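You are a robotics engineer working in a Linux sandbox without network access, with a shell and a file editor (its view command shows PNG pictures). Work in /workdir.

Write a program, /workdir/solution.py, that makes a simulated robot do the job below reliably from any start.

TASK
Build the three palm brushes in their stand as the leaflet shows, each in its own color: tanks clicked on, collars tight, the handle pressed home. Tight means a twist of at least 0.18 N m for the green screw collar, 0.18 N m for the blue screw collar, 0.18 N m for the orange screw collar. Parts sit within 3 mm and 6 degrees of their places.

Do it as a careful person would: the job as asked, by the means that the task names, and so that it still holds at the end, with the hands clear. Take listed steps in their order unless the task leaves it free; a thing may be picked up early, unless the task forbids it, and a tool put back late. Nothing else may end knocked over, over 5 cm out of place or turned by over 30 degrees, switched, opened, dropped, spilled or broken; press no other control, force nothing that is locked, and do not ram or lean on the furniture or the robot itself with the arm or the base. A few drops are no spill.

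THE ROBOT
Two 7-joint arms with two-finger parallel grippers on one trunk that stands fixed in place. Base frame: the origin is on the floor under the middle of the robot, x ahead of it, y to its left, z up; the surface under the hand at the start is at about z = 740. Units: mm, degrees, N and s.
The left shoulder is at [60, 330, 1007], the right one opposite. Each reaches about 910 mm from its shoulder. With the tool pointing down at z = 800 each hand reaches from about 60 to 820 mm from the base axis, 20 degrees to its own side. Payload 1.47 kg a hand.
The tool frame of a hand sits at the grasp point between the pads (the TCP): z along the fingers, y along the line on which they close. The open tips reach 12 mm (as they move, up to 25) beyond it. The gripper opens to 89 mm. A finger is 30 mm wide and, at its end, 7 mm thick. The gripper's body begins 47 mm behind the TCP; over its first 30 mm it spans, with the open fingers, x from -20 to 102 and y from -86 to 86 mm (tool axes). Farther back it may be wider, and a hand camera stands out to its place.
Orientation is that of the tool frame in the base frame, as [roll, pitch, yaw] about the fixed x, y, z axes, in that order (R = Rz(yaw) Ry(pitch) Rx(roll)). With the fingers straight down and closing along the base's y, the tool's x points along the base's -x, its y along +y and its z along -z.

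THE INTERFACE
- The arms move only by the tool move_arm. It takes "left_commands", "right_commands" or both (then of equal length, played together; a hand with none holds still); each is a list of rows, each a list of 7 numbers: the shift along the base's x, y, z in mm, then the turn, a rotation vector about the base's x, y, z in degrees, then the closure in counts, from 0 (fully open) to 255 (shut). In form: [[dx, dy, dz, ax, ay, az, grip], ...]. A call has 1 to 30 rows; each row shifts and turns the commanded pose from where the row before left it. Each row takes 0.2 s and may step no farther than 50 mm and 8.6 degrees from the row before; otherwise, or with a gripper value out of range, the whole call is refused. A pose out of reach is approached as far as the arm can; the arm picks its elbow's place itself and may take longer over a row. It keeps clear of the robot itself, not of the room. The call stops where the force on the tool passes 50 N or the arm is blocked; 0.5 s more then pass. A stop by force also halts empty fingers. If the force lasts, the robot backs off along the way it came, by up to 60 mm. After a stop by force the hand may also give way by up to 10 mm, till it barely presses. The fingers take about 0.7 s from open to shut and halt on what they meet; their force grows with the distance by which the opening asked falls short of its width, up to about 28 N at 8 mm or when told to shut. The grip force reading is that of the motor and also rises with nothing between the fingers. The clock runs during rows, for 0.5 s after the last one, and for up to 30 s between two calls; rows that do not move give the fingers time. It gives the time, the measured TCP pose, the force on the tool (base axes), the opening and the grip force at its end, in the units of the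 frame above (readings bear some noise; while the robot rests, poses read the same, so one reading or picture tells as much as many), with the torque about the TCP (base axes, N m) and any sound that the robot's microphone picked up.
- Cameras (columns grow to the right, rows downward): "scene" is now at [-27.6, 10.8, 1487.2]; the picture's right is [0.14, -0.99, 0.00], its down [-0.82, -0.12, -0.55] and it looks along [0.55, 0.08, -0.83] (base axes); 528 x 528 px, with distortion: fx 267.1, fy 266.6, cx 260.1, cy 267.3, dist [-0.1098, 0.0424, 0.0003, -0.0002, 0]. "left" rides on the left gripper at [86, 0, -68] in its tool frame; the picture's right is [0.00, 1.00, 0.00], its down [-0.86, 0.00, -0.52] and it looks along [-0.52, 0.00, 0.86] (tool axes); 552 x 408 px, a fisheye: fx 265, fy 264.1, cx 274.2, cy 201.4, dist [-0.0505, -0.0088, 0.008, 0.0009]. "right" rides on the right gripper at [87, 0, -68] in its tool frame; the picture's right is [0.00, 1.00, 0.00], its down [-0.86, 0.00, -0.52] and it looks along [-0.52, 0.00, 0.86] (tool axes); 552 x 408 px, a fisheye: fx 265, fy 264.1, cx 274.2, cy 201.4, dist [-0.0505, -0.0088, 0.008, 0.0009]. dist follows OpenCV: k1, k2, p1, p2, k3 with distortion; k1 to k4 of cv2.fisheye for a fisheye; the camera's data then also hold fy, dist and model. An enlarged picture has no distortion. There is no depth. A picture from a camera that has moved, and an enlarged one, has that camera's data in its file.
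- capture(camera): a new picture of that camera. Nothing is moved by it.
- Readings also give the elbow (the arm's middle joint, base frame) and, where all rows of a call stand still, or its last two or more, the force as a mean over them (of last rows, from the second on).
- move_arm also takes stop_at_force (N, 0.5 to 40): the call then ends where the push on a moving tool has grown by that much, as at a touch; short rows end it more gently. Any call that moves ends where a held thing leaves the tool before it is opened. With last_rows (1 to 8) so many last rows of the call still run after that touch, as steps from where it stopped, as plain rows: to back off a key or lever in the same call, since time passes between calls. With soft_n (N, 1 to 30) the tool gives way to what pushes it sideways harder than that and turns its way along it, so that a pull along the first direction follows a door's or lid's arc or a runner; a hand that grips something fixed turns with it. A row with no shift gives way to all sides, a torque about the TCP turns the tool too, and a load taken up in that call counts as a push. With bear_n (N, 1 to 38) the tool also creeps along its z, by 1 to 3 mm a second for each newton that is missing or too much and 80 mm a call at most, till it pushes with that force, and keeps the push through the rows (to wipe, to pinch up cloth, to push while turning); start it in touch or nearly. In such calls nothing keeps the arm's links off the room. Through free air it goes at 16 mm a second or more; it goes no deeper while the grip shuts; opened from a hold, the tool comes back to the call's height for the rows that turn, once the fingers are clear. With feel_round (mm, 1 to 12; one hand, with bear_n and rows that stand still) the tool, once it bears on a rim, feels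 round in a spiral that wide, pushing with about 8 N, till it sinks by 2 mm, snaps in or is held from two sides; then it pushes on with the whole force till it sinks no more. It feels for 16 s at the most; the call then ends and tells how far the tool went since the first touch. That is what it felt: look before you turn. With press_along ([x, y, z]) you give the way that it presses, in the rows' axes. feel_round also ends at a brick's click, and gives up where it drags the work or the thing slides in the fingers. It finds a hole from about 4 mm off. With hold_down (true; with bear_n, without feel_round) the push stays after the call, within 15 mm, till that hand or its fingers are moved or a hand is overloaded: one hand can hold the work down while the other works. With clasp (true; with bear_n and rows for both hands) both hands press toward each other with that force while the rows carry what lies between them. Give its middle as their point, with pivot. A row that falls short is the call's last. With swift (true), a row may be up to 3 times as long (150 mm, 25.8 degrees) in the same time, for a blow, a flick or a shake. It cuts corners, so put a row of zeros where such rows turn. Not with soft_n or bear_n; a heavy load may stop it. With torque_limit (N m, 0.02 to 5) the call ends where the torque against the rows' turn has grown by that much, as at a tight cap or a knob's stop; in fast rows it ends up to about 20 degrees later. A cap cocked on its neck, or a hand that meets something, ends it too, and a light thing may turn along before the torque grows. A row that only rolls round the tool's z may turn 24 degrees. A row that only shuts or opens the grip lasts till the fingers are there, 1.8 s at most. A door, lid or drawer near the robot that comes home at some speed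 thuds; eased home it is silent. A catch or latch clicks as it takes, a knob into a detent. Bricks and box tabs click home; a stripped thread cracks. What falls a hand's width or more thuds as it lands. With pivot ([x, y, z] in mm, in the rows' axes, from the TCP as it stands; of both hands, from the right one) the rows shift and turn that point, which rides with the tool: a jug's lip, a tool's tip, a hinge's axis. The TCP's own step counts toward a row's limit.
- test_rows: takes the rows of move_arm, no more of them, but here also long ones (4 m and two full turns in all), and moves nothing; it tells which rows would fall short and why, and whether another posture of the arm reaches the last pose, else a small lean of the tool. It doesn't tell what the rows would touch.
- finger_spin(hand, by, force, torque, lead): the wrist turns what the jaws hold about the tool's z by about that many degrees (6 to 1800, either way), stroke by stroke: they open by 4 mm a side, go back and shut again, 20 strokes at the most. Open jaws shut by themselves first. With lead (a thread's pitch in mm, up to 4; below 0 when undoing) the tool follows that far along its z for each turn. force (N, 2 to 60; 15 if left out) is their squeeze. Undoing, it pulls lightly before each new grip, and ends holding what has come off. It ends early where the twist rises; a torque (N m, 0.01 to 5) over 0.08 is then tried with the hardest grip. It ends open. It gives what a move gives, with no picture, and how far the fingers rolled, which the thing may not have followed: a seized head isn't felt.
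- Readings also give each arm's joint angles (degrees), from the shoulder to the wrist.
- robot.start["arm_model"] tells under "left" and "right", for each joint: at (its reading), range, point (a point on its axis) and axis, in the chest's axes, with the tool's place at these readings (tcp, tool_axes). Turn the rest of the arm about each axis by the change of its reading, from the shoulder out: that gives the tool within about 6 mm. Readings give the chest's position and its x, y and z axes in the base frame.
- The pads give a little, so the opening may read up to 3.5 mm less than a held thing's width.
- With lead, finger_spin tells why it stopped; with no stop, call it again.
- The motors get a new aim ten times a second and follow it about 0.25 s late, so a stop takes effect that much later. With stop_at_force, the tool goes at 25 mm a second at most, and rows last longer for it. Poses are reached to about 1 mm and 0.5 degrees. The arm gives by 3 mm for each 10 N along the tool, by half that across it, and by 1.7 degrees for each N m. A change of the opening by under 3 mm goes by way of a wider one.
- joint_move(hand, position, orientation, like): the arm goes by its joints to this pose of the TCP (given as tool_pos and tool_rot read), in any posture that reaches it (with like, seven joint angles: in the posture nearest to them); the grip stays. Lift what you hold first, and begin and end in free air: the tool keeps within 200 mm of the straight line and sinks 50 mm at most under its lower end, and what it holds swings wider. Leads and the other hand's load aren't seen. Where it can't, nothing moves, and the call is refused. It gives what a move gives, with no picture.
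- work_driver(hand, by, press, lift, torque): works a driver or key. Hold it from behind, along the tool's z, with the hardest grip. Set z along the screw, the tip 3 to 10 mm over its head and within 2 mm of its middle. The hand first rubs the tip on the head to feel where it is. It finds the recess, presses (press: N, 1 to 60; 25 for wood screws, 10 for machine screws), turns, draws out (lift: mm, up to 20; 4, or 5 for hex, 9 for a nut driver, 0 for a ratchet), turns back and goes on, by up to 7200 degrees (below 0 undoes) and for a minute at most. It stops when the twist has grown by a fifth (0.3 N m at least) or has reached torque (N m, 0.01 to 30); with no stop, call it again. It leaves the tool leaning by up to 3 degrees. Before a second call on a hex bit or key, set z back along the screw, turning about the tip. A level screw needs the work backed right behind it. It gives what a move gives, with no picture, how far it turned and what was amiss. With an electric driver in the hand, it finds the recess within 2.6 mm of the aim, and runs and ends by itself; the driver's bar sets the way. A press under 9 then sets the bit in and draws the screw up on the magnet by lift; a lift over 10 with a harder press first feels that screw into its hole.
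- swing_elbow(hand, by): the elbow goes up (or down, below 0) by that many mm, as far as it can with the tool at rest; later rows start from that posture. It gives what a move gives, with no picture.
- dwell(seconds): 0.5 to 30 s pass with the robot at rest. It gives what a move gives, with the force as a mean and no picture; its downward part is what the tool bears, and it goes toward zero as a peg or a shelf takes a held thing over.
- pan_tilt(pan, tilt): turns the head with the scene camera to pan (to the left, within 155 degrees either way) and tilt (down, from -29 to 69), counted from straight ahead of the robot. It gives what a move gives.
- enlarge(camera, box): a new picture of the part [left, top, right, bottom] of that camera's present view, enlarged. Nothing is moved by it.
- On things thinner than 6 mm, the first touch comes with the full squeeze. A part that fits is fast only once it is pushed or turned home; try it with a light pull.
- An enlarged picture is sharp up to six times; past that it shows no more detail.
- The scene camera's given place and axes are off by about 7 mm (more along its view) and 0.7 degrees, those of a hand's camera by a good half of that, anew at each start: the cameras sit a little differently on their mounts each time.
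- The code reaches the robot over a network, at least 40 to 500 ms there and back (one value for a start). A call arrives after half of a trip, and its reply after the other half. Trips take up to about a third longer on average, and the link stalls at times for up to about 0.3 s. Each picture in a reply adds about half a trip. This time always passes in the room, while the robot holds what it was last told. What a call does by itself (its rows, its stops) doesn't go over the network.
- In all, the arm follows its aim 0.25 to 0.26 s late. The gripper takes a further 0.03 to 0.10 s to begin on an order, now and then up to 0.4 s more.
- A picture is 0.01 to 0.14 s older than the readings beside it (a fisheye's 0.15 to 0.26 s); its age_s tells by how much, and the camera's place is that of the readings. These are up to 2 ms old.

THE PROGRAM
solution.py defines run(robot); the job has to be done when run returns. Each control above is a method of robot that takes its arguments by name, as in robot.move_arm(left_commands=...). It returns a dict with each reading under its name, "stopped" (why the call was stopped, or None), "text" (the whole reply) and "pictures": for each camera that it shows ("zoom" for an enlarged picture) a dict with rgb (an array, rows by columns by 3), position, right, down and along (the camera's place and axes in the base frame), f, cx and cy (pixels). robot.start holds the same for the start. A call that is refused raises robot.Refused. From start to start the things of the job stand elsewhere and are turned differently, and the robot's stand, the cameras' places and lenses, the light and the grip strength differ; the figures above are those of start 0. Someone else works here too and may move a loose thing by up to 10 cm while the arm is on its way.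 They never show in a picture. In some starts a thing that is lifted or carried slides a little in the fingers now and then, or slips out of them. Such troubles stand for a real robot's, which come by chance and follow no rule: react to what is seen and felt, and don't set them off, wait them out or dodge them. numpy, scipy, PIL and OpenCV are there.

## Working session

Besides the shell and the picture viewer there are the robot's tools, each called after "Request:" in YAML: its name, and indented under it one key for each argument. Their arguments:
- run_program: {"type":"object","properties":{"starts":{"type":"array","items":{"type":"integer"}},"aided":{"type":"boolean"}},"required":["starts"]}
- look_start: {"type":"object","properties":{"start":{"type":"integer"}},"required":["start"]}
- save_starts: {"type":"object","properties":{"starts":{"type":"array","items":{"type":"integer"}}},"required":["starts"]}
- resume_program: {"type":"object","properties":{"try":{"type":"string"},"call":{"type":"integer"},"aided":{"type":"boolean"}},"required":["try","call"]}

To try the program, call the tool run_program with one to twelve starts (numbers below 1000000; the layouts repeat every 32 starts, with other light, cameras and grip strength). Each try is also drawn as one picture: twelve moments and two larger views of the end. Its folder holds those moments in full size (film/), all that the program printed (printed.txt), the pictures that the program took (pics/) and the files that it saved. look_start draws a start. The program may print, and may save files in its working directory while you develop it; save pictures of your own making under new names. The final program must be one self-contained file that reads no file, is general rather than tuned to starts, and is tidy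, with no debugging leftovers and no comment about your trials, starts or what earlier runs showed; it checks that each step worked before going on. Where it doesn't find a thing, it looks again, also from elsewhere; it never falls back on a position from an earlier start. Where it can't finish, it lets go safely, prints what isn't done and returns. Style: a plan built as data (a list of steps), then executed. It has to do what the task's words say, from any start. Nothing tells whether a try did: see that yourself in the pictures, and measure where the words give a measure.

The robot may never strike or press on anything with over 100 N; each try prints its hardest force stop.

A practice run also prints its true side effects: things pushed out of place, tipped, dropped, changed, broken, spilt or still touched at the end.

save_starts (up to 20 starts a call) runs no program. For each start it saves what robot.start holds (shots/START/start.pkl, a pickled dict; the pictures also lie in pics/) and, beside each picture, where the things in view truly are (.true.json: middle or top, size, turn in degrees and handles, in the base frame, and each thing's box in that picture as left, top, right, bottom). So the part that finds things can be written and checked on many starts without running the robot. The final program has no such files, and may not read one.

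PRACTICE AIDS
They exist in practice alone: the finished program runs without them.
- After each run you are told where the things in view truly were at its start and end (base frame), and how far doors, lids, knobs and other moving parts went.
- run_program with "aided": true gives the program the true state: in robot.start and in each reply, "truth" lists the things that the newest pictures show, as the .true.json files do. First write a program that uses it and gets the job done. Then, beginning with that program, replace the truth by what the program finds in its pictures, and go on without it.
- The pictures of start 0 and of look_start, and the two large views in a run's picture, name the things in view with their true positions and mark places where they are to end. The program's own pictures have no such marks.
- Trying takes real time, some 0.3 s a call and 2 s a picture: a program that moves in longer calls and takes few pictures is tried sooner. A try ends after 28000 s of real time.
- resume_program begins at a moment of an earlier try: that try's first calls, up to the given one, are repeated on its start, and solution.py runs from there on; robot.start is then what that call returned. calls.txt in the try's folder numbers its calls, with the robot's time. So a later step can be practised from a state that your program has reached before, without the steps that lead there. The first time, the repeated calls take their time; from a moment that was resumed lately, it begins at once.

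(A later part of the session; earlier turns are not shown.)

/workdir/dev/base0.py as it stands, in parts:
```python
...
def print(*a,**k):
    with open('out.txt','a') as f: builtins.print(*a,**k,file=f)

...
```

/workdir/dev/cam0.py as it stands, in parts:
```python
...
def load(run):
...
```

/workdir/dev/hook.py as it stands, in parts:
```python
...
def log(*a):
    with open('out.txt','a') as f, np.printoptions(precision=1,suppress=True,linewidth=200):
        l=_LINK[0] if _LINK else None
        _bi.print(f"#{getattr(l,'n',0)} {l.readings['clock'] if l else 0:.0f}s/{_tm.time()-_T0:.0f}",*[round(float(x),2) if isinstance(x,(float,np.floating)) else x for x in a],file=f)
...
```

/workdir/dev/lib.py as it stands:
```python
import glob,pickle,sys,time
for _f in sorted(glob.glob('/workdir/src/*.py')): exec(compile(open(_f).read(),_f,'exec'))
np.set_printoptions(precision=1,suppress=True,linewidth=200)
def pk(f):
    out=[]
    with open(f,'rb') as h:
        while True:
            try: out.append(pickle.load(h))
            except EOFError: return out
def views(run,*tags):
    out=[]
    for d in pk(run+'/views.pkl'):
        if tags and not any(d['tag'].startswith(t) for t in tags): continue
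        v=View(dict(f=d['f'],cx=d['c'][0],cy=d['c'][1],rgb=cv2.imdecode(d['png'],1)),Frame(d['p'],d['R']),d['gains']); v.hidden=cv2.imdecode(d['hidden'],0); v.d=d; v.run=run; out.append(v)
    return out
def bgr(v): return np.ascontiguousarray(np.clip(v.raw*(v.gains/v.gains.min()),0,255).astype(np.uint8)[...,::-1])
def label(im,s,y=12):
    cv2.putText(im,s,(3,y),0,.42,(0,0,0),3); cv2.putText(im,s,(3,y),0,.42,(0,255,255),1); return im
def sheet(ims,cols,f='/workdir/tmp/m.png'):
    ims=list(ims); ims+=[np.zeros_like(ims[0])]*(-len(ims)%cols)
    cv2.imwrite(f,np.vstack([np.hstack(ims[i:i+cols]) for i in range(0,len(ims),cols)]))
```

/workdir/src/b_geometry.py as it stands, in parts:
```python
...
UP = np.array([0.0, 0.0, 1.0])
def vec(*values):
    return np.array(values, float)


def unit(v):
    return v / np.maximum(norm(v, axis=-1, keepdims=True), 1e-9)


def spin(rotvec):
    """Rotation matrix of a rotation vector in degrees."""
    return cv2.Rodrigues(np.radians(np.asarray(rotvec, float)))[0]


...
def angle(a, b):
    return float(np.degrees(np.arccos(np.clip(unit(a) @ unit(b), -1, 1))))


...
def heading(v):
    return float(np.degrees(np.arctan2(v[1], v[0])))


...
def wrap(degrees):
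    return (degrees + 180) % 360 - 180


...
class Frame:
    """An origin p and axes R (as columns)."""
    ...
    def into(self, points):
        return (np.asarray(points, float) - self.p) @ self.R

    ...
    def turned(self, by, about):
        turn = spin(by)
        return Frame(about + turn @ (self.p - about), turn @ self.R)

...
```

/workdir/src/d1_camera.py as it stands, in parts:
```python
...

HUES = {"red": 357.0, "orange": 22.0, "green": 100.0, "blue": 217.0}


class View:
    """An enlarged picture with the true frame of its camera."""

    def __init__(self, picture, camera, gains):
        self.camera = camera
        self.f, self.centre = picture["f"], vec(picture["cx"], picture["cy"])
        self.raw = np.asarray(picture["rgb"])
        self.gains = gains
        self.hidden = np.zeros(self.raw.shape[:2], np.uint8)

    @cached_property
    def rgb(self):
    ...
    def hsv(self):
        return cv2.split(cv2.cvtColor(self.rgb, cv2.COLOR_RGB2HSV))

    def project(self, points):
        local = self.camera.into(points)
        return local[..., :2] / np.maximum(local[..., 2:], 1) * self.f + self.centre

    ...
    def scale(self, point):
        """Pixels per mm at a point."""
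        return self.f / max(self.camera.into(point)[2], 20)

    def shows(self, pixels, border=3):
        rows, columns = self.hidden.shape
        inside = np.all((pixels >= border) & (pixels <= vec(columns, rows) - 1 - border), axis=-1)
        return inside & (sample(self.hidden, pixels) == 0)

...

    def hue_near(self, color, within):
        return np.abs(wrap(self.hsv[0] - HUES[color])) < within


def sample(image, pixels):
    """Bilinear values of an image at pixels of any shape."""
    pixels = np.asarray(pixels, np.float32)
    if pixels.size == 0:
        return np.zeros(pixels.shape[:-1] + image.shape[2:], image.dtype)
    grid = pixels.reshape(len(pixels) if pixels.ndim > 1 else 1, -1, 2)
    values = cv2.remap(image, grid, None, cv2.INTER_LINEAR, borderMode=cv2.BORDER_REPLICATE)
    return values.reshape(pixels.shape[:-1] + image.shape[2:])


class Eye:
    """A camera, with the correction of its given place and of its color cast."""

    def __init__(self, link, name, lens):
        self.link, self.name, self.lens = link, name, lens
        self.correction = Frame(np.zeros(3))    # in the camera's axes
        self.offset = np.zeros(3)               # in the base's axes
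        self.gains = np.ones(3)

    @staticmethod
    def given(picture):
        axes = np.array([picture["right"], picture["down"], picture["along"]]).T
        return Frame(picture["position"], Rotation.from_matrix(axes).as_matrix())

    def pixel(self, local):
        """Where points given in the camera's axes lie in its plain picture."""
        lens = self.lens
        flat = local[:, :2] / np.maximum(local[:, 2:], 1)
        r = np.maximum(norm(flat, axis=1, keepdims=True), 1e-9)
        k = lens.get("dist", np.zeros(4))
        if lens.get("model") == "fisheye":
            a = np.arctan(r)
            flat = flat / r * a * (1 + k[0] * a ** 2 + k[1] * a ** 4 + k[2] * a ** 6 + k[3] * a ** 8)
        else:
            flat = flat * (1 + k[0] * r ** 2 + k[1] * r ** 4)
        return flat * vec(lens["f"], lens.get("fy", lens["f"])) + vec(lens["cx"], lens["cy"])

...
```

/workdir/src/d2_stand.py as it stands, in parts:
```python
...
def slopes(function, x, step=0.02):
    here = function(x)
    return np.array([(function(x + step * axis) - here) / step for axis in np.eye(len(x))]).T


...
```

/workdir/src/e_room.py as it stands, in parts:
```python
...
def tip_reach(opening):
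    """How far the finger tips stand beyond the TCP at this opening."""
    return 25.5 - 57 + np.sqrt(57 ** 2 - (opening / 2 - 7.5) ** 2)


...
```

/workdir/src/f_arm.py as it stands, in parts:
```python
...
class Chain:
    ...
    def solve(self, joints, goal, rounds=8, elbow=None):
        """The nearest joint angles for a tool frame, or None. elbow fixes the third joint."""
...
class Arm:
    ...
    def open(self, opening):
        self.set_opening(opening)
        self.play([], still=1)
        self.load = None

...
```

View /workdir/tmp/m.png

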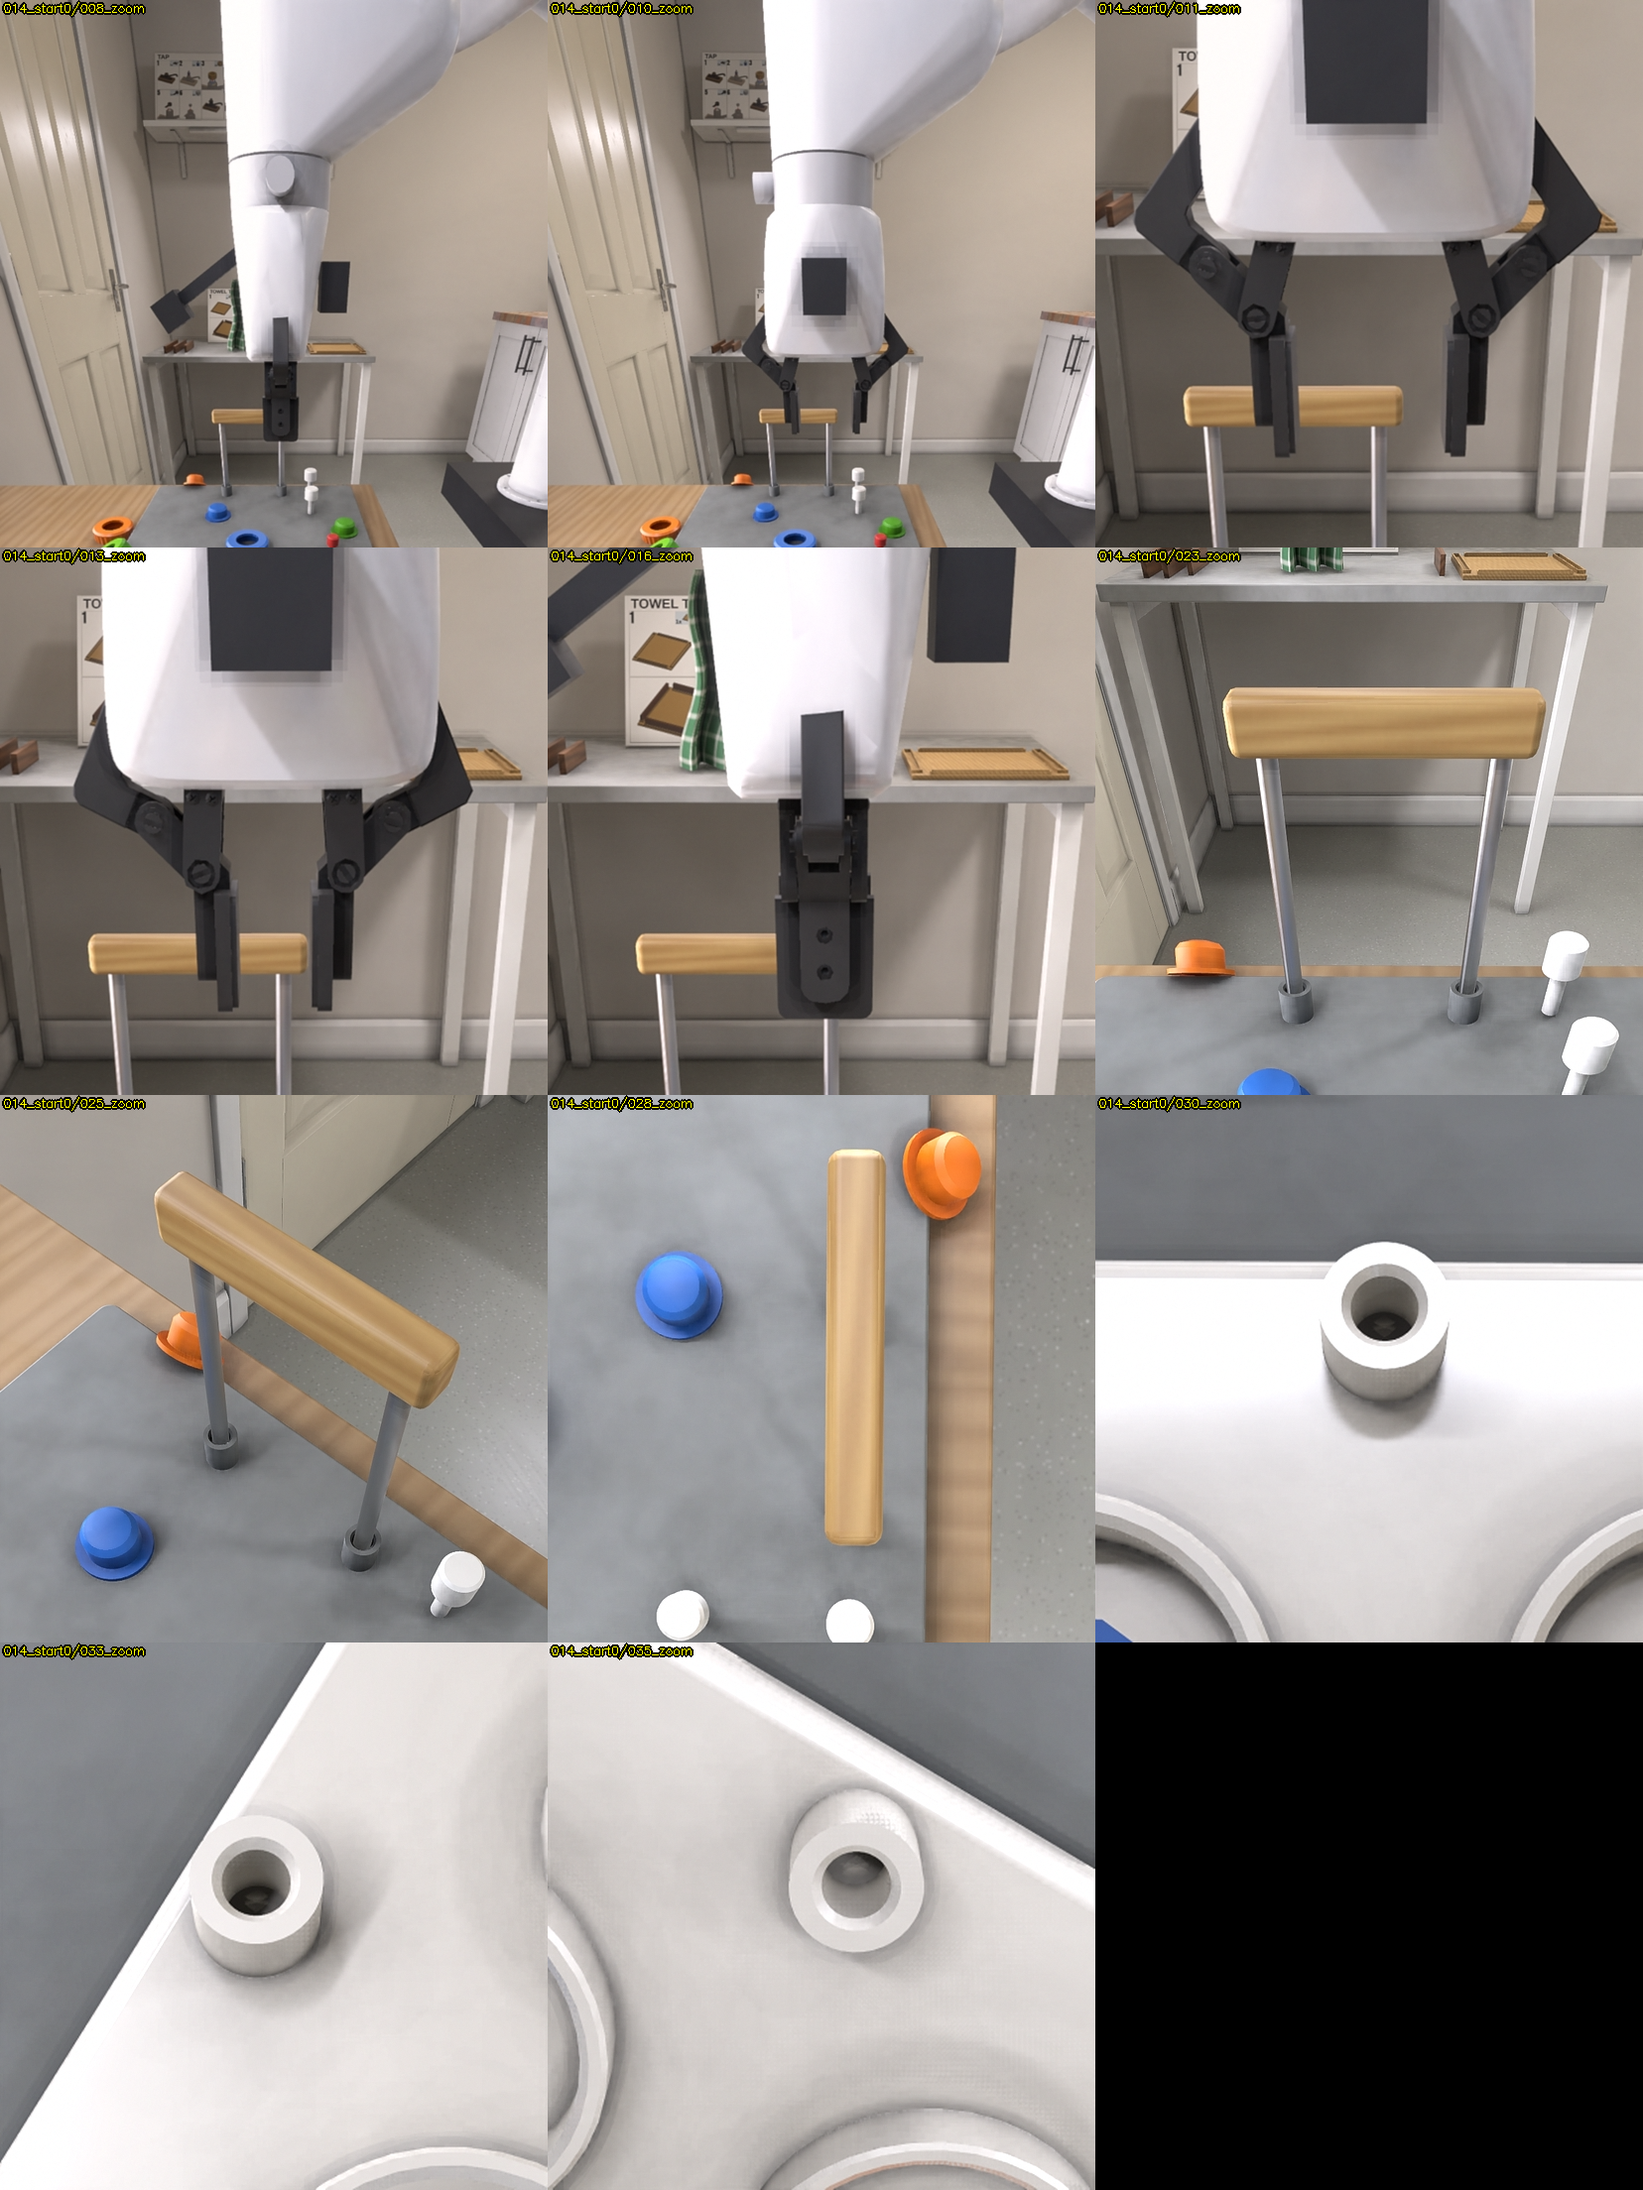

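```bash
cd /workdir && cat dev/cam0.py | head -20; cat > src/c1_shapes.py <<'E'
# ------------------------------------------------------------------ shapes

Sight = namedtuple("Sight", "points tangents outward weights outer rimmed body")


class Lathe:
    """A closed profile of (radius, height), swept round the z axis or round a rectangle."""

    SIDES, GRID = 48, 5

    def __init__(self, profile, x=0.0, stretch=(0.0, 0.0), drawn=True, painted=True):
        self.profile, self.at, self.stretch = vec(*profile), vec(x, 0, 0), vec(*stretch)
        self.drawn, self.painted = drawn, painted and drawn
        turns = (np.arange(self.SIDES) + 0.5) * 2 * np.pi / self.SIDES
        around = np.c_[np.cos(turns), np.sin(turns)]
        self.rings = self.at + [np.c_[r * around + (r > 0) * np.sign(around) * stretch, np.full(self.SIDES, h)]
                                for r, h in profile]
        fine = np.zeros((self.profile.max(axis=0)[::-1] * self.GRID + 4).astype(int), np.uint8)
        corners = np.round((self.profile * self.GRID + [0, 1]) * 16).astype(np.int32)
        self.section = cv2.fillPoly(fine, [corners], 1, shift=4) > 0

    def contains(self, points):
        flat = np.maximum(np.abs(points[..., :2] - self.at[:2]) - self.stretch, 0)
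        rows, columns = self.section.shape
        r = np.minimum(np.hypot(flat[..., 0], flat[..., 1]) * self.GRID + 0.5, columns - 1)
        h = np.clip(points[..., 2] * self.GRID + 1.5, 0, rows - 1)
        return self.section[h.astype(int), r.astype(int)]

    @cached_property
    def faces(self):
        """The four corners and the normal of each face."""
        a, d = self.rings, np.roll(self.rings, -1, axis=0)
        b, c = np.roll(a, -1, axis=1), np.roll(d, -1, axis=1)
        return a, b, c, d, unit(np.cross(c - a, d - b))

    def edges(self, spacing):
        """Points along the edges, each with the edge's direction and both faces' normals."""
        a, b, _, d, normals = self.faces
        found = []
        for start, end, other in ((a, b, np.roll(normals, 1, axis=0)), (d, a, np.roll(normals, 1, axis=1))):
            for p, q, m, n in zip(*(v.reshape(-1, 3) for v in (start, end, other, normals))):
                length = norm(q - p)
                if length > 0.1 and m.any() and n.any() and m @ n < 0.9999:
                    count = int(np.ceil(length / spacing))
                    found += [[*(p + (q - p) * (i + 0.5) / count), *(q - p) / length, *m, *n,
                               length / count, self.painted] for i in range(count)]
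        return np.array(found)

    def surface(self, spacing):
        """Points spread evenly over the faces, each with its normal."""
        a, b, c, d, normals = (v.reshape(-1, 3) for v in self.faces)
        areas = np.cumsum(norm(np.cross(c - a, d - b), axis=1) / 2)
        face = np.searchsorted(areas, np.arange(0.5, areas[-1], spacing ** 2))
        share = 0.15 + 0.7 * (np.arange(len(face))[:, None] * 0.618 % 1)
        return np.c_[((a + b)[face] * share + (c + d)[face] * (1 - share)) / 2, normals[face]]


class Shape:
    """A rigid body made of lathes, and the edges that a camera sees of it."""

    def __init__(self, *pieces):
        self.pieces = pieces
        self.corners = np.vstack([piece.rings[:, ::2].reshape(-1, 3) for piece in pieces])
        self.height = self.corners[:, 2].max()
        self.radius = norm(self.corners[:, :2], axis=1).max()
        self.middle = UP * self.height / 2
        self.bound = norm(self.corners - self.middle, axis=1).max()
        self.round = not any(piece.at.any() or piece.stretch.any() for piece in pieces)
        self.spacing = min(3.0, self.bound / 10)
        self.sights = {}

    @cached_property
    def edges(self):
        return np.vstack([piece.edges(self.spacing) for piece in self.pieces if piece.drawn])

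    @cached_property
    def surface(self):
        return np.vstack([piece.surface(2.5 * self.spacing) for piece in self.pieces if piece.painted])

    def blocked(self, points, eye, through=False):
        """Whether the shape lies between each point and the eye, or anywhere on that line."""
        steps = np.arange(-2 * self.bound * through, 2 * self.bound, self.spacing / 3)
        probes = points[:, None] + unit(eye - points)[:, None] * steps[:, None]
        return np.any([piece.contains(probes).any(axis=1) for piece in self.pieces
                       if piece.drawn or not through], axis=0)

    def sight(self, eye):
        """The edges and the surface that show from a point in the shape's frame."""
        key = (*np.round(unit(eye - self.middle) * 50), round(np.log(norm(eye - self.middle)) * 10))
        if key not in self.sights:
            self.sights[key] = self.trace(eye)
        return self.sights[key]

    def trace(self, eye):
        points, tangents, m, n, lengths, painted = np.split(self.edges, [3, 6, 9, 12, 13], axis=1)
        facing = np.sum([np.sum((eye - points) * normal, axis=1) > 0 for normal in (m, n)], axis=0)
        contour = (facing == 1) & (np.sum(np.cross(m, n) * tangents, axis=1) > 0)
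        bend = 1 - np.sum(m * n, axis=1)
        seen = np.flatnonzero(contour | (facing == 2) & (bend > 0.1))
        seen = seen[~self.blocked(points[seen] + 0.35 * unit(m + n)[seen], eye)]
        points, tangents = points[seen], tangents[seen]
        outward = unit(np.cross(tangents, eye - points))
        outward *= np.where(np.sum(outward * (m + n)[seen], axis=1, keepdims=True) < 0, -1, 1)
        outer = contour[seen] & ~self.blocked(points + 0.6 * outward, eye, through=True)
        weights = lengths[seen, 0] * np.select([outer, contour[seen]], [1, 0.6], 0.3 * np.minimum(bend[seen], 1))
        body, normals = np.split(self.surface, 2, axis=1)
        shown = (np.sum(unit(eye - body) * normals, axis=1) > 0.15) & ~self.blocked(body + 0.4 * normals, eye)
        return Sight(points, tangents, outward, weights / weights.sum(), outer,
                     outer & (painted[seen, 0] > 0), body[shown])
E
cat > src/c2_kit.py <<'E'
# ------------------------------------------------------------------ the kit

SHAPES = {
    "head": Shape(
        Lathe([(0, 0), (24, 0), (24, 16), (0, 16)], drawn=False),
        Lathe([(4.6, 16), (26, 16), (27, 17), (27, 29), (26, 30), (19.5, 30), (19.5, 35), (18.5, 36),
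               (14, 36), (14, 30), (5.6, 30), (4.6, 29)])),
    "valve": Shape(Lathe([(0, 0), (3, 0), (4, 1), (4, 10), (7, 10), (7, 20.5), (5.5, 22), (0, 22)])),
    "tank": Shape(Lathe([(20.5, 0), (22.5, 0), (23.5, 1), (23.5, 37), (22.5, 38), (19, 38), (19, 47), (18, 48),
                         (13, 48), (13, 38), (4.6, 38), (4.6, 35), (20.5, 35)])),
    "plunger": Shape(Lathe([(0, 0), (3, 0), (4, 1), (4, 24), (9, 24), (9, 38.5), (7.5, 40), (0, 40)])),
    "button": Shape(Lathe([(10.5, 0), (18.3, 0), (18.3, 2.5), (13, 2.5), (13, 14), (10.5, 17.5), (0, 17.5),
                           (0, 14), (10.5, 14)])),
    "collar": Shape(Lathe([(20, 0), (25.5, 0), (25.5, 13.5), (23, 16), (13.8, 16), (13.8, 13), (20, 13)])),
    "handle": Shape(
        Lathe([(0, 110), (0.5, 110), (2.3, 110.7), (3, 112.5), (3, 127.5), (2.3, 129.3), (0.5, 130), (0, 130)],
              stretch=(52, 5)),
        *(Lathe([(0, 0), (3, 0), (4, 1), (4, 111), (0, 111)], x=x, painted=False) for x in (-43, 43))),
}


class Part:
    """A part of the kit. Its frame stands under its middle, z pointing up as it is built in."""

    def __init__(self, kind, color, frame, score=0.0):
        self.kind, self.color, self.frame, self.score = kind, color, frame, score
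        self.shape = SHAPES[kind]

    def __str__(self):
        return f"{self.color} {self.kind}"

    def at(self, frame):
        return Part(self.kind, self.color, frame, self.score)

    def shifted(self, by):
        return self.at(self.frame.shifted(by))

    @cached_property
    def centre(self):
        return self.frame.out(self.shape.middle)

    @cached_property
    def corners(self):
        return self.frame.out(self.shape.corners)

    @property
    def tilt(self):
        return angle(self.frame.axis, UP)

    def sight(self, eye):
        """What a camera at this point sees of the part, in the base frame."""
        frame = self.frame
        if self.shape.round:
            frame = Frame(frame.p, frame.R @ spin(UP * heading(frame.into(eye))))
        sight = self.shape.sight(frame.into(eye))
        return sight._replace(points=frame.out(sight.points), body=frame.out(sight.body),
                              tangents=sight.tangents @ frame.R.T, outward=sight.outward @ frame.R.T)
E
cat > dev/old.py <<'E'
import sys; sys.path.insert(0,'/workdir/dev')
import cam0
def oldviews(run):
    out={}
    for d in cam0.load(run):
        if d['hand'] not in('left','right'): continue
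        x=np.load('/workdir/tmp/cal_%s0.npy'%d['hand'])
        v=View(d,Frame(d['C'],d['A'])@Frame(x[:3],spin(x[3:6])),np.ones(3)); v.d=d; out[d['file'][-12:-9]]=v
    return out
def draw(v,parts,zoom=None,size=400,im=None):
    im=bgr(v) if im is None else im; o=np.zeros(2); k=size/im.shape[1]
    if zoom:
        c=v.project(parts[0].centre); r=parts[0].shape.bound*v.scale(parts[0].centre)*zoom; o=c-r; k=size/(2*r)
    im=cv2.warpAffine(im,np.array([[k,0,-k*o[0]],[0,k,-k*o[1]]]),(size,size),flags=cv2.INTER_CUBIC)
    for p in parts:
        s=p.sight(v.camera.p)
        for u,w,ou in zip((v.project(s.points)-o)*k,s.weights,s.outer):
            cv2.circle(im,tuple((u*8).round().astype(int).tolist()),7,(255,0,255) if ou else (0,255,255),-1,cv2.LINE_AA,3)
    return im
E
echo "exec(open('/workdir/dev/old.py').read())" >> dev/lib.py
cat > dev/t.py <<'E'
exec(open('/workdir/dev/lib.py').read())
ims=[]
for r in('005','006','007'):
    for k,v in oldviews(f'runs/{r}_start0').items(): ims.append(label(cv2.resize(bgr(v),(160,160),interpolation=cv2.INTER_AREA),r+k))
sheet(ims,10)
E
python3 dev/t.py
```

```text
import numpy as np, cv2, json, pickle, glob
from scipy.spatial.transform import Rotation as Rot
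def load(run):
    L=pickle.load(open(run+'/log.pkl','rb')); out=[]
    fs=sorted(f for f in glob.glob(run+'/pics/*.png') if '/000_' not in f)
    ls=[l for l in L if l['name'] in('capture','enlarge')]
    for l,f in zip(ls,fs):
        d=json.load(open(f[:-4]+'.json')); d['rgb']=cv2.imread(f)[...,::-1]; d['file']=f; d['hand']=l['args']['camera']
        if d['hand']!='scene': d['tool']=l[d['hand']]
        d['A']=np.array([d['right'],d['down'],d['along']]).T; d['C']=np.array(d['position']); d['box']=l['args'].get('box')
        out.append(d)
    return out
def rays(d,uv):
    uv=np.array(uv,float).reshape(-1,2); x=(uv-[d['cx'],d['cy']])/[d['f'],d.get('fy',d['f'])]
    if d.get('model')=='fisheye':
        td=np.linalg.norm(x,axis=1); th=td.copy(); k=d['dist']
        for i in range(12): th=td/(1+k[0]*th**2+k[1]*th**4+k[2]*th**6+k[3]*th**8)
        return np.c_[x/td[:,None]*np.sin(th)[:,None],np.cos(th)]
    v=np.c_[x,np.ones(len(x))]; return v/np.linalg.norm(v,axis=1)[:,None]
```

View /workdir/tmp/m.png

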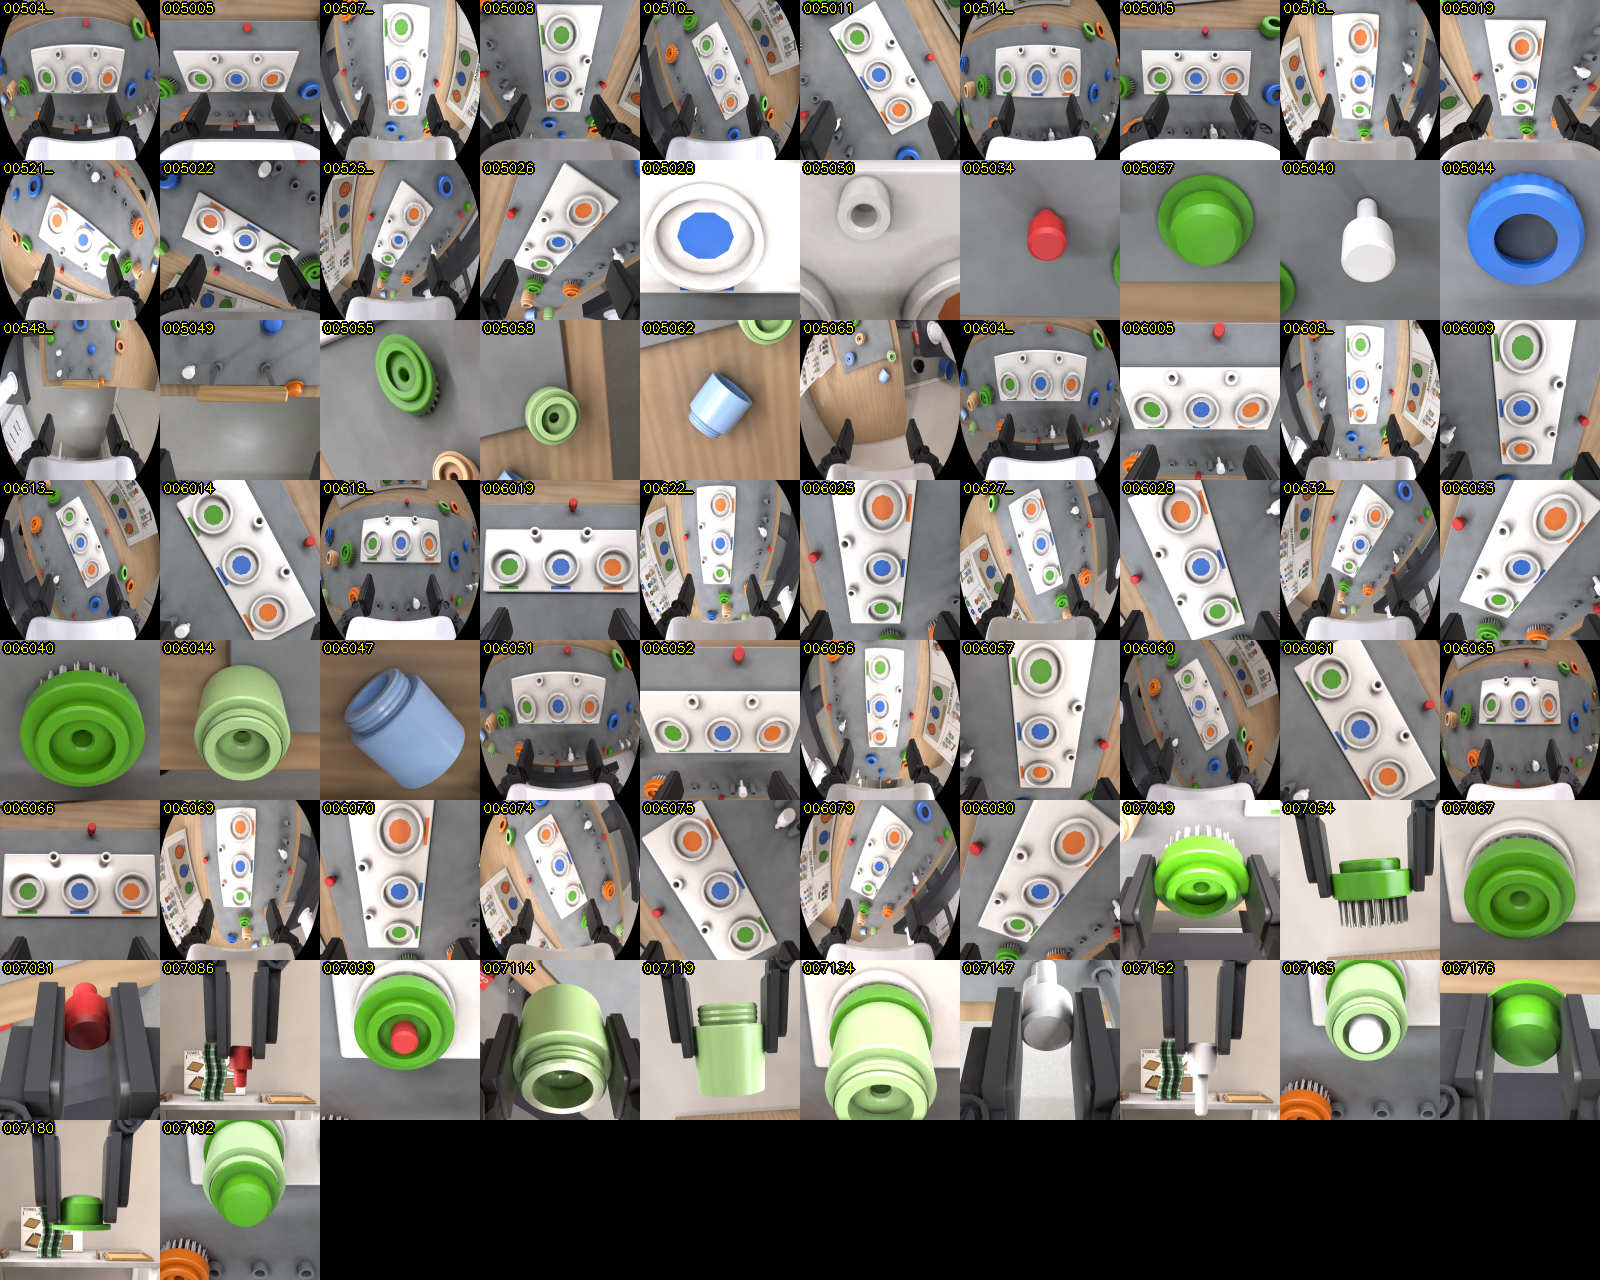

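```bash
cd /workdir && python3 - <<'E'
s=open('src/d1_camera.py').read()
s=s.replace('''HUES = {"red": 357.0, "orange": 22.0, "green": 100.0, "blue": 217.0}
''','''# Hue, its tolerance, and the least and the greatest saturation. Tanks are pale.
PAINTS = {
    "red": (357, 12, 0.4, 1.1), "white": (0, 200, -0.1, 0.2), "wood": (35, 9, 0.3, 0.8),
    "green": (100, 25, 0.45, 1.1), "pale green": (92, 25, 0.15, 0.75),
    "blue": (217, 18, 0.45, 1.1), "pale blue": (213, 22, 0.14, 0.65),
    "orange": (22, 11, 0.6, 1.1), "pale orange": (27, 11, 0.25, 0.8),
}
''')
s=s.replace('''        self.hidden = np.zeros(self.raw.shape[:2], np.uint8)
''','''        self.hidden = np.zeros(self.raw.shape[:2], np.uint8)
        self.paints = {}
''')
s=s.replace('''    def hue_near(self, color, within):
        return np.abs(wrap(self.hsv[0] - HUES[color])) < within
''','''    def hue_near(self, color, within):
        return np.abs(wrap(self.hsv[0] - PAINTS[color][0])) < within

    def paint(self, name):
        """From 0 to 1, how much each pixel looks like this paint."""
        if name not in self.paints:
            (hue, saturation, value), (middle, tolerance, low, high) = self.hsv, PAINTS[name]
            darkest = min(1.15 * np.quantile(value, 0.3), 0.8) if name == "white" else 0.08
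            self.paints[name] = (ramp(tolerance - np.abs(wrap(hue - middle)), 4) * ramp(value - darkest, 0.1)
                                 * ramp(saturation - low, 0.1) * ramp(high - saturation, 0.1))
        return self.paints[name]

    @cached_property
    def tone(self):
        """The picture on a scale where steps count alike in light and in shade."""
        return np.log(self.rgb + 0.15)

    @cached_property
    def gradient(self):
        """Strength and direction of the edge at each pixel."""
        dx, dy = (cv2.Sobel(self.tone, cv2.CV_32F, *order, scale=1 / 8) for order in ((1, 0), (0, 1)))
        xx, yy, xy = (np.sum(product, axis=2) for product in (dx * dx, dy * dy, dx * dy))
        return np.sqrt(np.hypot(xx - yy, 2 * xy)), np.arctan2(2 * xy, xx - yy) / 2

    @cached_property
    def grain(self):
        return max(0.012, 2.5 * float(np.median(self.gradient[0])))

    @cached_property
    def edge_maps(self):
        """For each of several directions, from 0 to 1, whether an edge faces that way nearby."""
        strength, direction = self.gradient
        crest = strength / cv2.dilate(strength + 1e-6, np.ones((5, 5)))
        clear = strength ** 2 / (strength ** 2 + self.grain ** 2) * np.minimum(1.5 * crest, 1)
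        return np.array([cv2.dilate(clear * np.abs(np.cos(direction - np.pi * i / DIRECTIONS)) ** 12, CROSS)
                         for i in range(DIRECTIONS)])


def ramp(x, width):
    return np.clip(x / width + 0.5, 0, 1).astype(np.float32)
''')
s=s.replace('''

class View:''','''DIRECTIONS = 12
CROSS = cv2.getStructuringElement(cv2.MORPH_CROSS, (3, 3))


class View:''',1)
open('src/d1_camera.py','w').write(s)
s=open('src/c2_kit.py').read()
s=s.replace('''        self.shape = SHAPES[kind]
''','''        self.shape = SHAPES[kind]
        self.paint = f"pale {color}" if kind == "tank" else color
''')
open('src/c2_kit.py','w').write(s)
E
cat > src/d3_fit.py <<'E'
# ------------------------------------------------------------------ fitting parts to pictures


def drawn(view, sight):
    """The pixels of the edge points, and the direction across each edge."""
    pixels = view.project(sight.points)
    along = unit(view.project(sight.points + sight.tangents * 0.1) - pixels)
    across = along[:, ::-1] * [1, -1]
    outward = view.project(sight.points + sight.outward * 0.1) - pixels
    return pixels, across * np.where(np.sum(across * outward, axis=1, keepdims=True) < 0, -1, 1)


def nearest_edges(view, part, reach):
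    """For the part's edge points, the lines in the picture on which they should lie."""
    sight = part.sight(view.camera.p)
    pixels, across = drawn(view, sight)
    span = max(reach * view.scale(part.centre), 2.0)
    steps = np.arange(-np.ceil(span) - 2, np.ceil(span) + 3)
    probes = pixels[:, None] + across[:, None] * steps[:, None]
    tone, paint = sample(view.tone, probes), sample(view.paint(part.paint), probes)
    strength = norm(tone[:, 2:] - tone[:, :-2], axis=2) / 2
    before, here, after = strength[:, :-2], strength[:, 1:-1], strength[:, 2:]
    leaving = (paint[:, :-4] - paint[:, 4:]) * sight.rimmed[:, None]
    merit = (np.sqrt(here) * (here >= before) * (here > after) * np.exp(leaving)
             * np.exp(-(steps[2:-2] / span) ** 2 * 1.5))
    best = np.arange(len(pixels)), merit.argmax(axis=1)
    before, here, after = before[best], here[best], after[best]
    offset = steps[2:-2][best[1]] + (after - before) / np.maximum(4 * here - 2 * before - 2 * after, 1e-6)
    weights = sight.weights * here ** 2 / (here ** 2 + view.grain ** 2) * view.shows(pixels)
    good = (merit[best] > 0) & (weights > 0)
    return sight.points[good], across[good], (np.sum(pixels * across, axis=1) + offset)[good], weights[good]


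def fit(view, part, *rules, reaches=(3, 2, 1.2, 0.7, 0.5)):
    """Move a part till its edges lie on those of the picture. Rules give further misses to keep small."""
    for reach in reaches:
        points, across, lines, weights = nearest_edges(view, part, reach)
        if len(points) < 8:
            break
        start, local, scale = part, part.frame.into(points), view.scale(part.centre)
        blur = max(0.5 / scale, 0.12)

        def moved(x):
            return start.at(start.frame.turned(x[3:], start.centre).shifted(x[:3]))

        def misses(x):
            there = moved(x)
            gaps = (np.sum(view.project(there.frame.out(local)) * across, axis=1) - lines) / scale
            return np.concatenate([gaps, x / 10] + [np.ravel(rule(there)) for rule in rules])

        here, slope, x = misses(np.zeros(6)), slopes(misses, np.zeros(6)), np.zeros(6)
        trust = np.ones(len(here))
        for softness in (1, 0.5, 0.3):
            gaps = (here + slope @ x)[:len(points)]
            trust[:len(points)] = 30 * weights / blur ** 2 / (1 + (gaps / max(softness * reach, blur)) ** 2) ** 2
            x = -np.linalg.solve(slope.T * trust @ slope, slope.T * trust @ here)
        part = moved(x)
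    return part


def direction_index(across):
    return np.round(np.arctan2(across[:, 1], across[:, 0]) / np.pi * DIRECTIONS).astype(int) % DIRECTIONS


def evidence(view, part, shifts):
    """For each shift in pixels: how well edges and paint match, and how far the paint spills over."""
    sight = part.sight(view.camera.p)
    pixels, across = drawn(view, sight)
    rim = (pixels + across * max(2.5, 1.5 * view.scale(part.centre)))[sight.rimmed]
    rows, columns = view.hidden.shape

    def share(image, spots, weights, unseen, layers=0):
        x, y = (np.round(spots[:, i, None]).astype(int) + shifts[:, i] for i in (0, 1))
        index = np.clip(y, 0, rows - 1) * columns + np.clip(x, 0, columns - 1)
        shown = (x >= 0) & (x < columns) & (y >= 0) & (y < rows) & (view.hidden.ravel()[index] == 0)
        weights = weights / max(weights.sum(), 1e-9)
        values = image.ravel()[index + np.reshape(layers, (-1, 1)) * rows * columns]
        missing = 0.3 * (1 - weights @ shown)
        return (weights @ (values * shown) + missing * unseen) / (weights @ shown + missing)

    paint = view.paint(part.paint)
    return (share(view.edge_maps, pixels, sight.weights, 0.2, direction_index(across)),
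            share(paint, view.project(sight.body), np.ones(len(sight.body)), 0.7),
            share(paint, rim, sight.weights[sight.rimmed], 0.0))


def pointing(axis, within):
    return lambda part: np.degrees(part.frame.axis - axis) / within


def bottom_at(z, within=0.1):
    return lambda part: (part.corners[:, 2].min() - z) / within
E
cat > dev/t.py <<'E'
exec(open('/workdir/dev/lib.py').read())
V={r+k:v for r in('005','006','007') for k,v in oldviews(f'runs/{r}_start0').items()}
ims=[]
np.set_printoptions(precision=2)
for kind,col,key,xy,side in [('head','green','006040',(538,224),'007054'),('valve','red','005034',(417,-147),'007086'),('tank','green','006044',(387,423),'007119'),('plunger','white','005040',(437,-243),'007152'),('button','green','005037',(396,-193),'007180'),('collar','blue','005044',(520,-150),None)]:
    v=V[key]; p=Part(kind,col,Frame([*xy,752])); t=time.time()
    a=fit(v,p,pointing(UP,.05),lambda p:(p.frame.p[2]-752)/.02); t1=time.time(); b=fit(v,a); t2=time.time()
    print(kind,a.frame.p,b.frame.p,round(b.tilt,1),np.ravel(evidence(v,a,np.zeros((1,2),int))),round(t1-t,2),round(t2-t1,3),len(a.sight(v.camera.p).points))
    ims.append(draw(v,[a],1.15,560))
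sheet(ims,3)
E
python3 dev/t.py
```

```text
head [538.71 223.63 752.  ] [537.65 223.51 751.04] 0.7 [0.87 0.99 0.  ] 0.18 0.031 353
valve [ 416.53 -147.33  752.  ] [ 416.63 -147.32  754.78] 3.4 [0.92 1.   0.  ] 0.1 0.017 71
tank [387.66 422.08 752.  ] [387.44 421.71 750.34] 1.6 [0.71 0.98 0.  ] 0.13 0.025 244
plunger [ 435.83 -242.6   752.  ] [ 449.72 -243.24  765.35] 7.4 [0.68 1.   0.  ] 0.1 0.01 71
button [ 396.61 -192.76  752.  ] [ 396.48 -192.78  752.71] 1.3 [0.83 0.94 0.  ] 0.11 0.013 134
collar [ 519.68 -150.23  752.  ] [ 520.06 -150.17  752.71] 0.2 [0.9  0.97 0.43] 0.1 0.017 165
```

View /workdir/tmp/m.png

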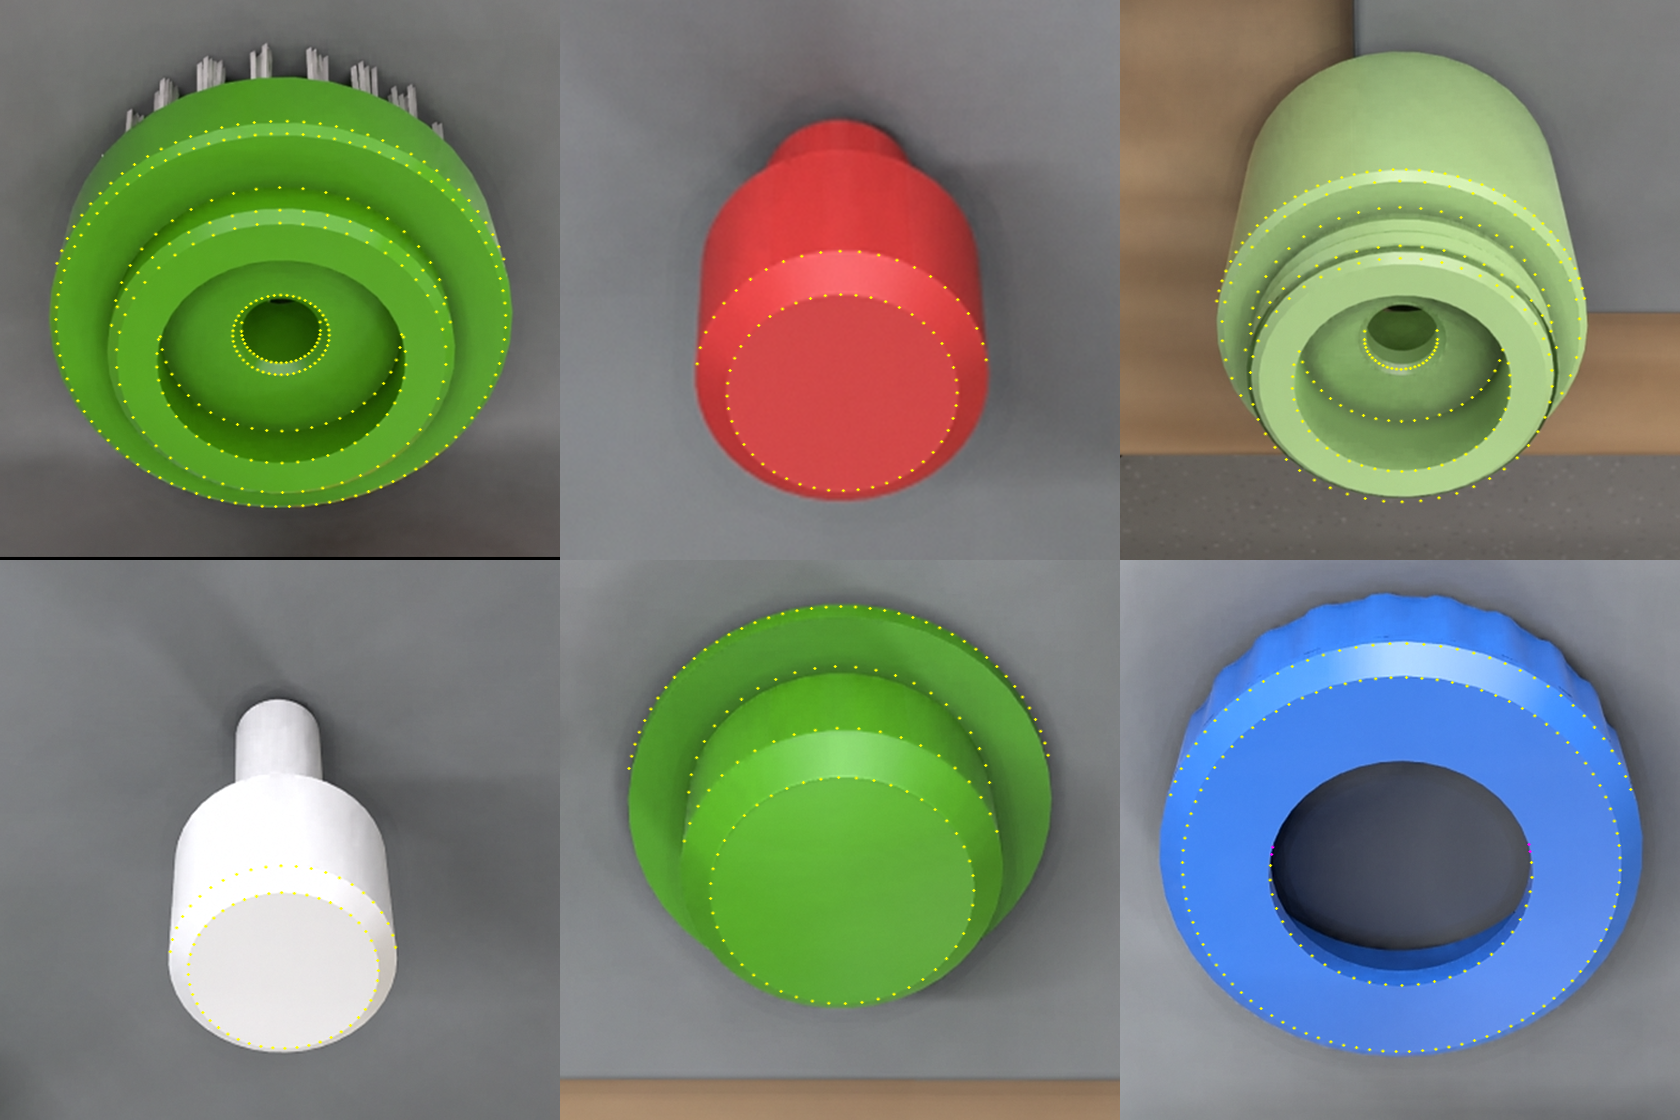

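```bash
cd /workdir && sed -i 's/np.sum(np.cross(m, n) \* tangents, axis=1) > 0/np.sum(np.cross(n, m) * tangents, axis=1) > 0/' src/c1_shapes.py && cat > dev/t.py <<'E'
exec(open('/workdir/dev/lib.py').read())
V={r+k:v for r in('005','006','007') for k,v in oldviews(f'runs/{r}_start0').items()}
L=pickle.load(open('runs/007_start0/log.pkl','rb')); L=[l for l in L if l['name'] in('capture','enlarge')]
L=dict(zip(['007'+d['file'][-12:-9] for d in cam0.load('runs/007_start0')],L))
ims=[];ims2=[]
np.set_printoptions(precision=2)
for kind,col,key,xy,side,tip,w in [('head','green','006040',(538,224),'007054',18,54),('valve','red','005034',(417,-147),'007086',16.5,14),('tank','green','006044',(387,423),'007119',22,47),('plunger','white','005040',(437,-243),'007152',35,18),('button','green','005037',(396,-193),'007180',4,26),('collar','blue','005044',(520,-150),None,0,0)]:
    v=V[key]; p=Part(kind,col,Frame([*xy,752])); t=time.time()
    a=fit(v,p,pointing(UP,.05),lambda p:(p.frame.p[2]-752)/.02); t1=time.time(); b=fit(v,a); t2=time.time()
    print(kind,a.frame.p,b.frame.p,round(b.tilt,1),np.ravel(evidence(v,a,np.zeros((1,2),int))),round(t1-t,2),round(t2-t1,3),len(a.sight(v.camera.p).points))
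    ims.append(draw(v,[a],1.05,440))
    if side:
        v=V[side]; o='left' if v.d['hand']=='right' else 'right'; T=np.array(L[side][o][0] if len(L[side][o])<3 else L[side][o][:3]).ravel()[:3]
        p=Part(kind,col,Frame(T-UP*(tip_reach(w)+tip))); c=p.centre
        a=fit(v,p,lambda p:(p.centre-c)[:2]/.5,reaches=(4,3,2,1,.5)); print('  side',a.frame.p-p.frame.p,a.tilt)
        ims2.append(draw(v,[a],1.05,440))
sheet(ims+ims2,4)
E
python3 dev/t.py
```

```text
head [538.57 223.65 752.  ] [538.05 223.55 751.24] 0.2 [0.89 0.99 0.  ] 0.15 0.027 528
  side [-0.05 -0.86  0.48] 0.7692269635329411
valve [ 416.51 -147.33  752.  ] [ 416.7  -147.3   752.33] 0.1 [0.96 1.   0.  ] 0.1 0.008 156
  side [ 0.87 -0.92  1.55] 2.56087073077229
tank [387.72 421.97 752.  ] [387.27 421.97 750.07] 0.8 [0.74 1.   0.  ] 0.14 0.014 426
  side [ 0.66 -1.46 -0.67] 0.6560148036654743
plunger [ 435.84 -242.56  752.  ] [ 436.4  -242.53  752.81] 0.1 [0.94 1.   0.01] 0.11 0.008 164
  side [ 0.33 -0.59  0.88] 0.2996288132323808
button [ 395.81 -192.79  752.  ] [ 395.1  -192.85  750.61] 1.0 [0.82 0.99 0.  ] 0.11 0.023 251
  side [ 0.32 -0.1   0.75] 0.1560385013282114
collar [ 519.63 -150.2   752.  ] [ 520.17 -150.21  752.83] 0.1 [0.93 0.97 0.07] 0.08 0.008 328
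```

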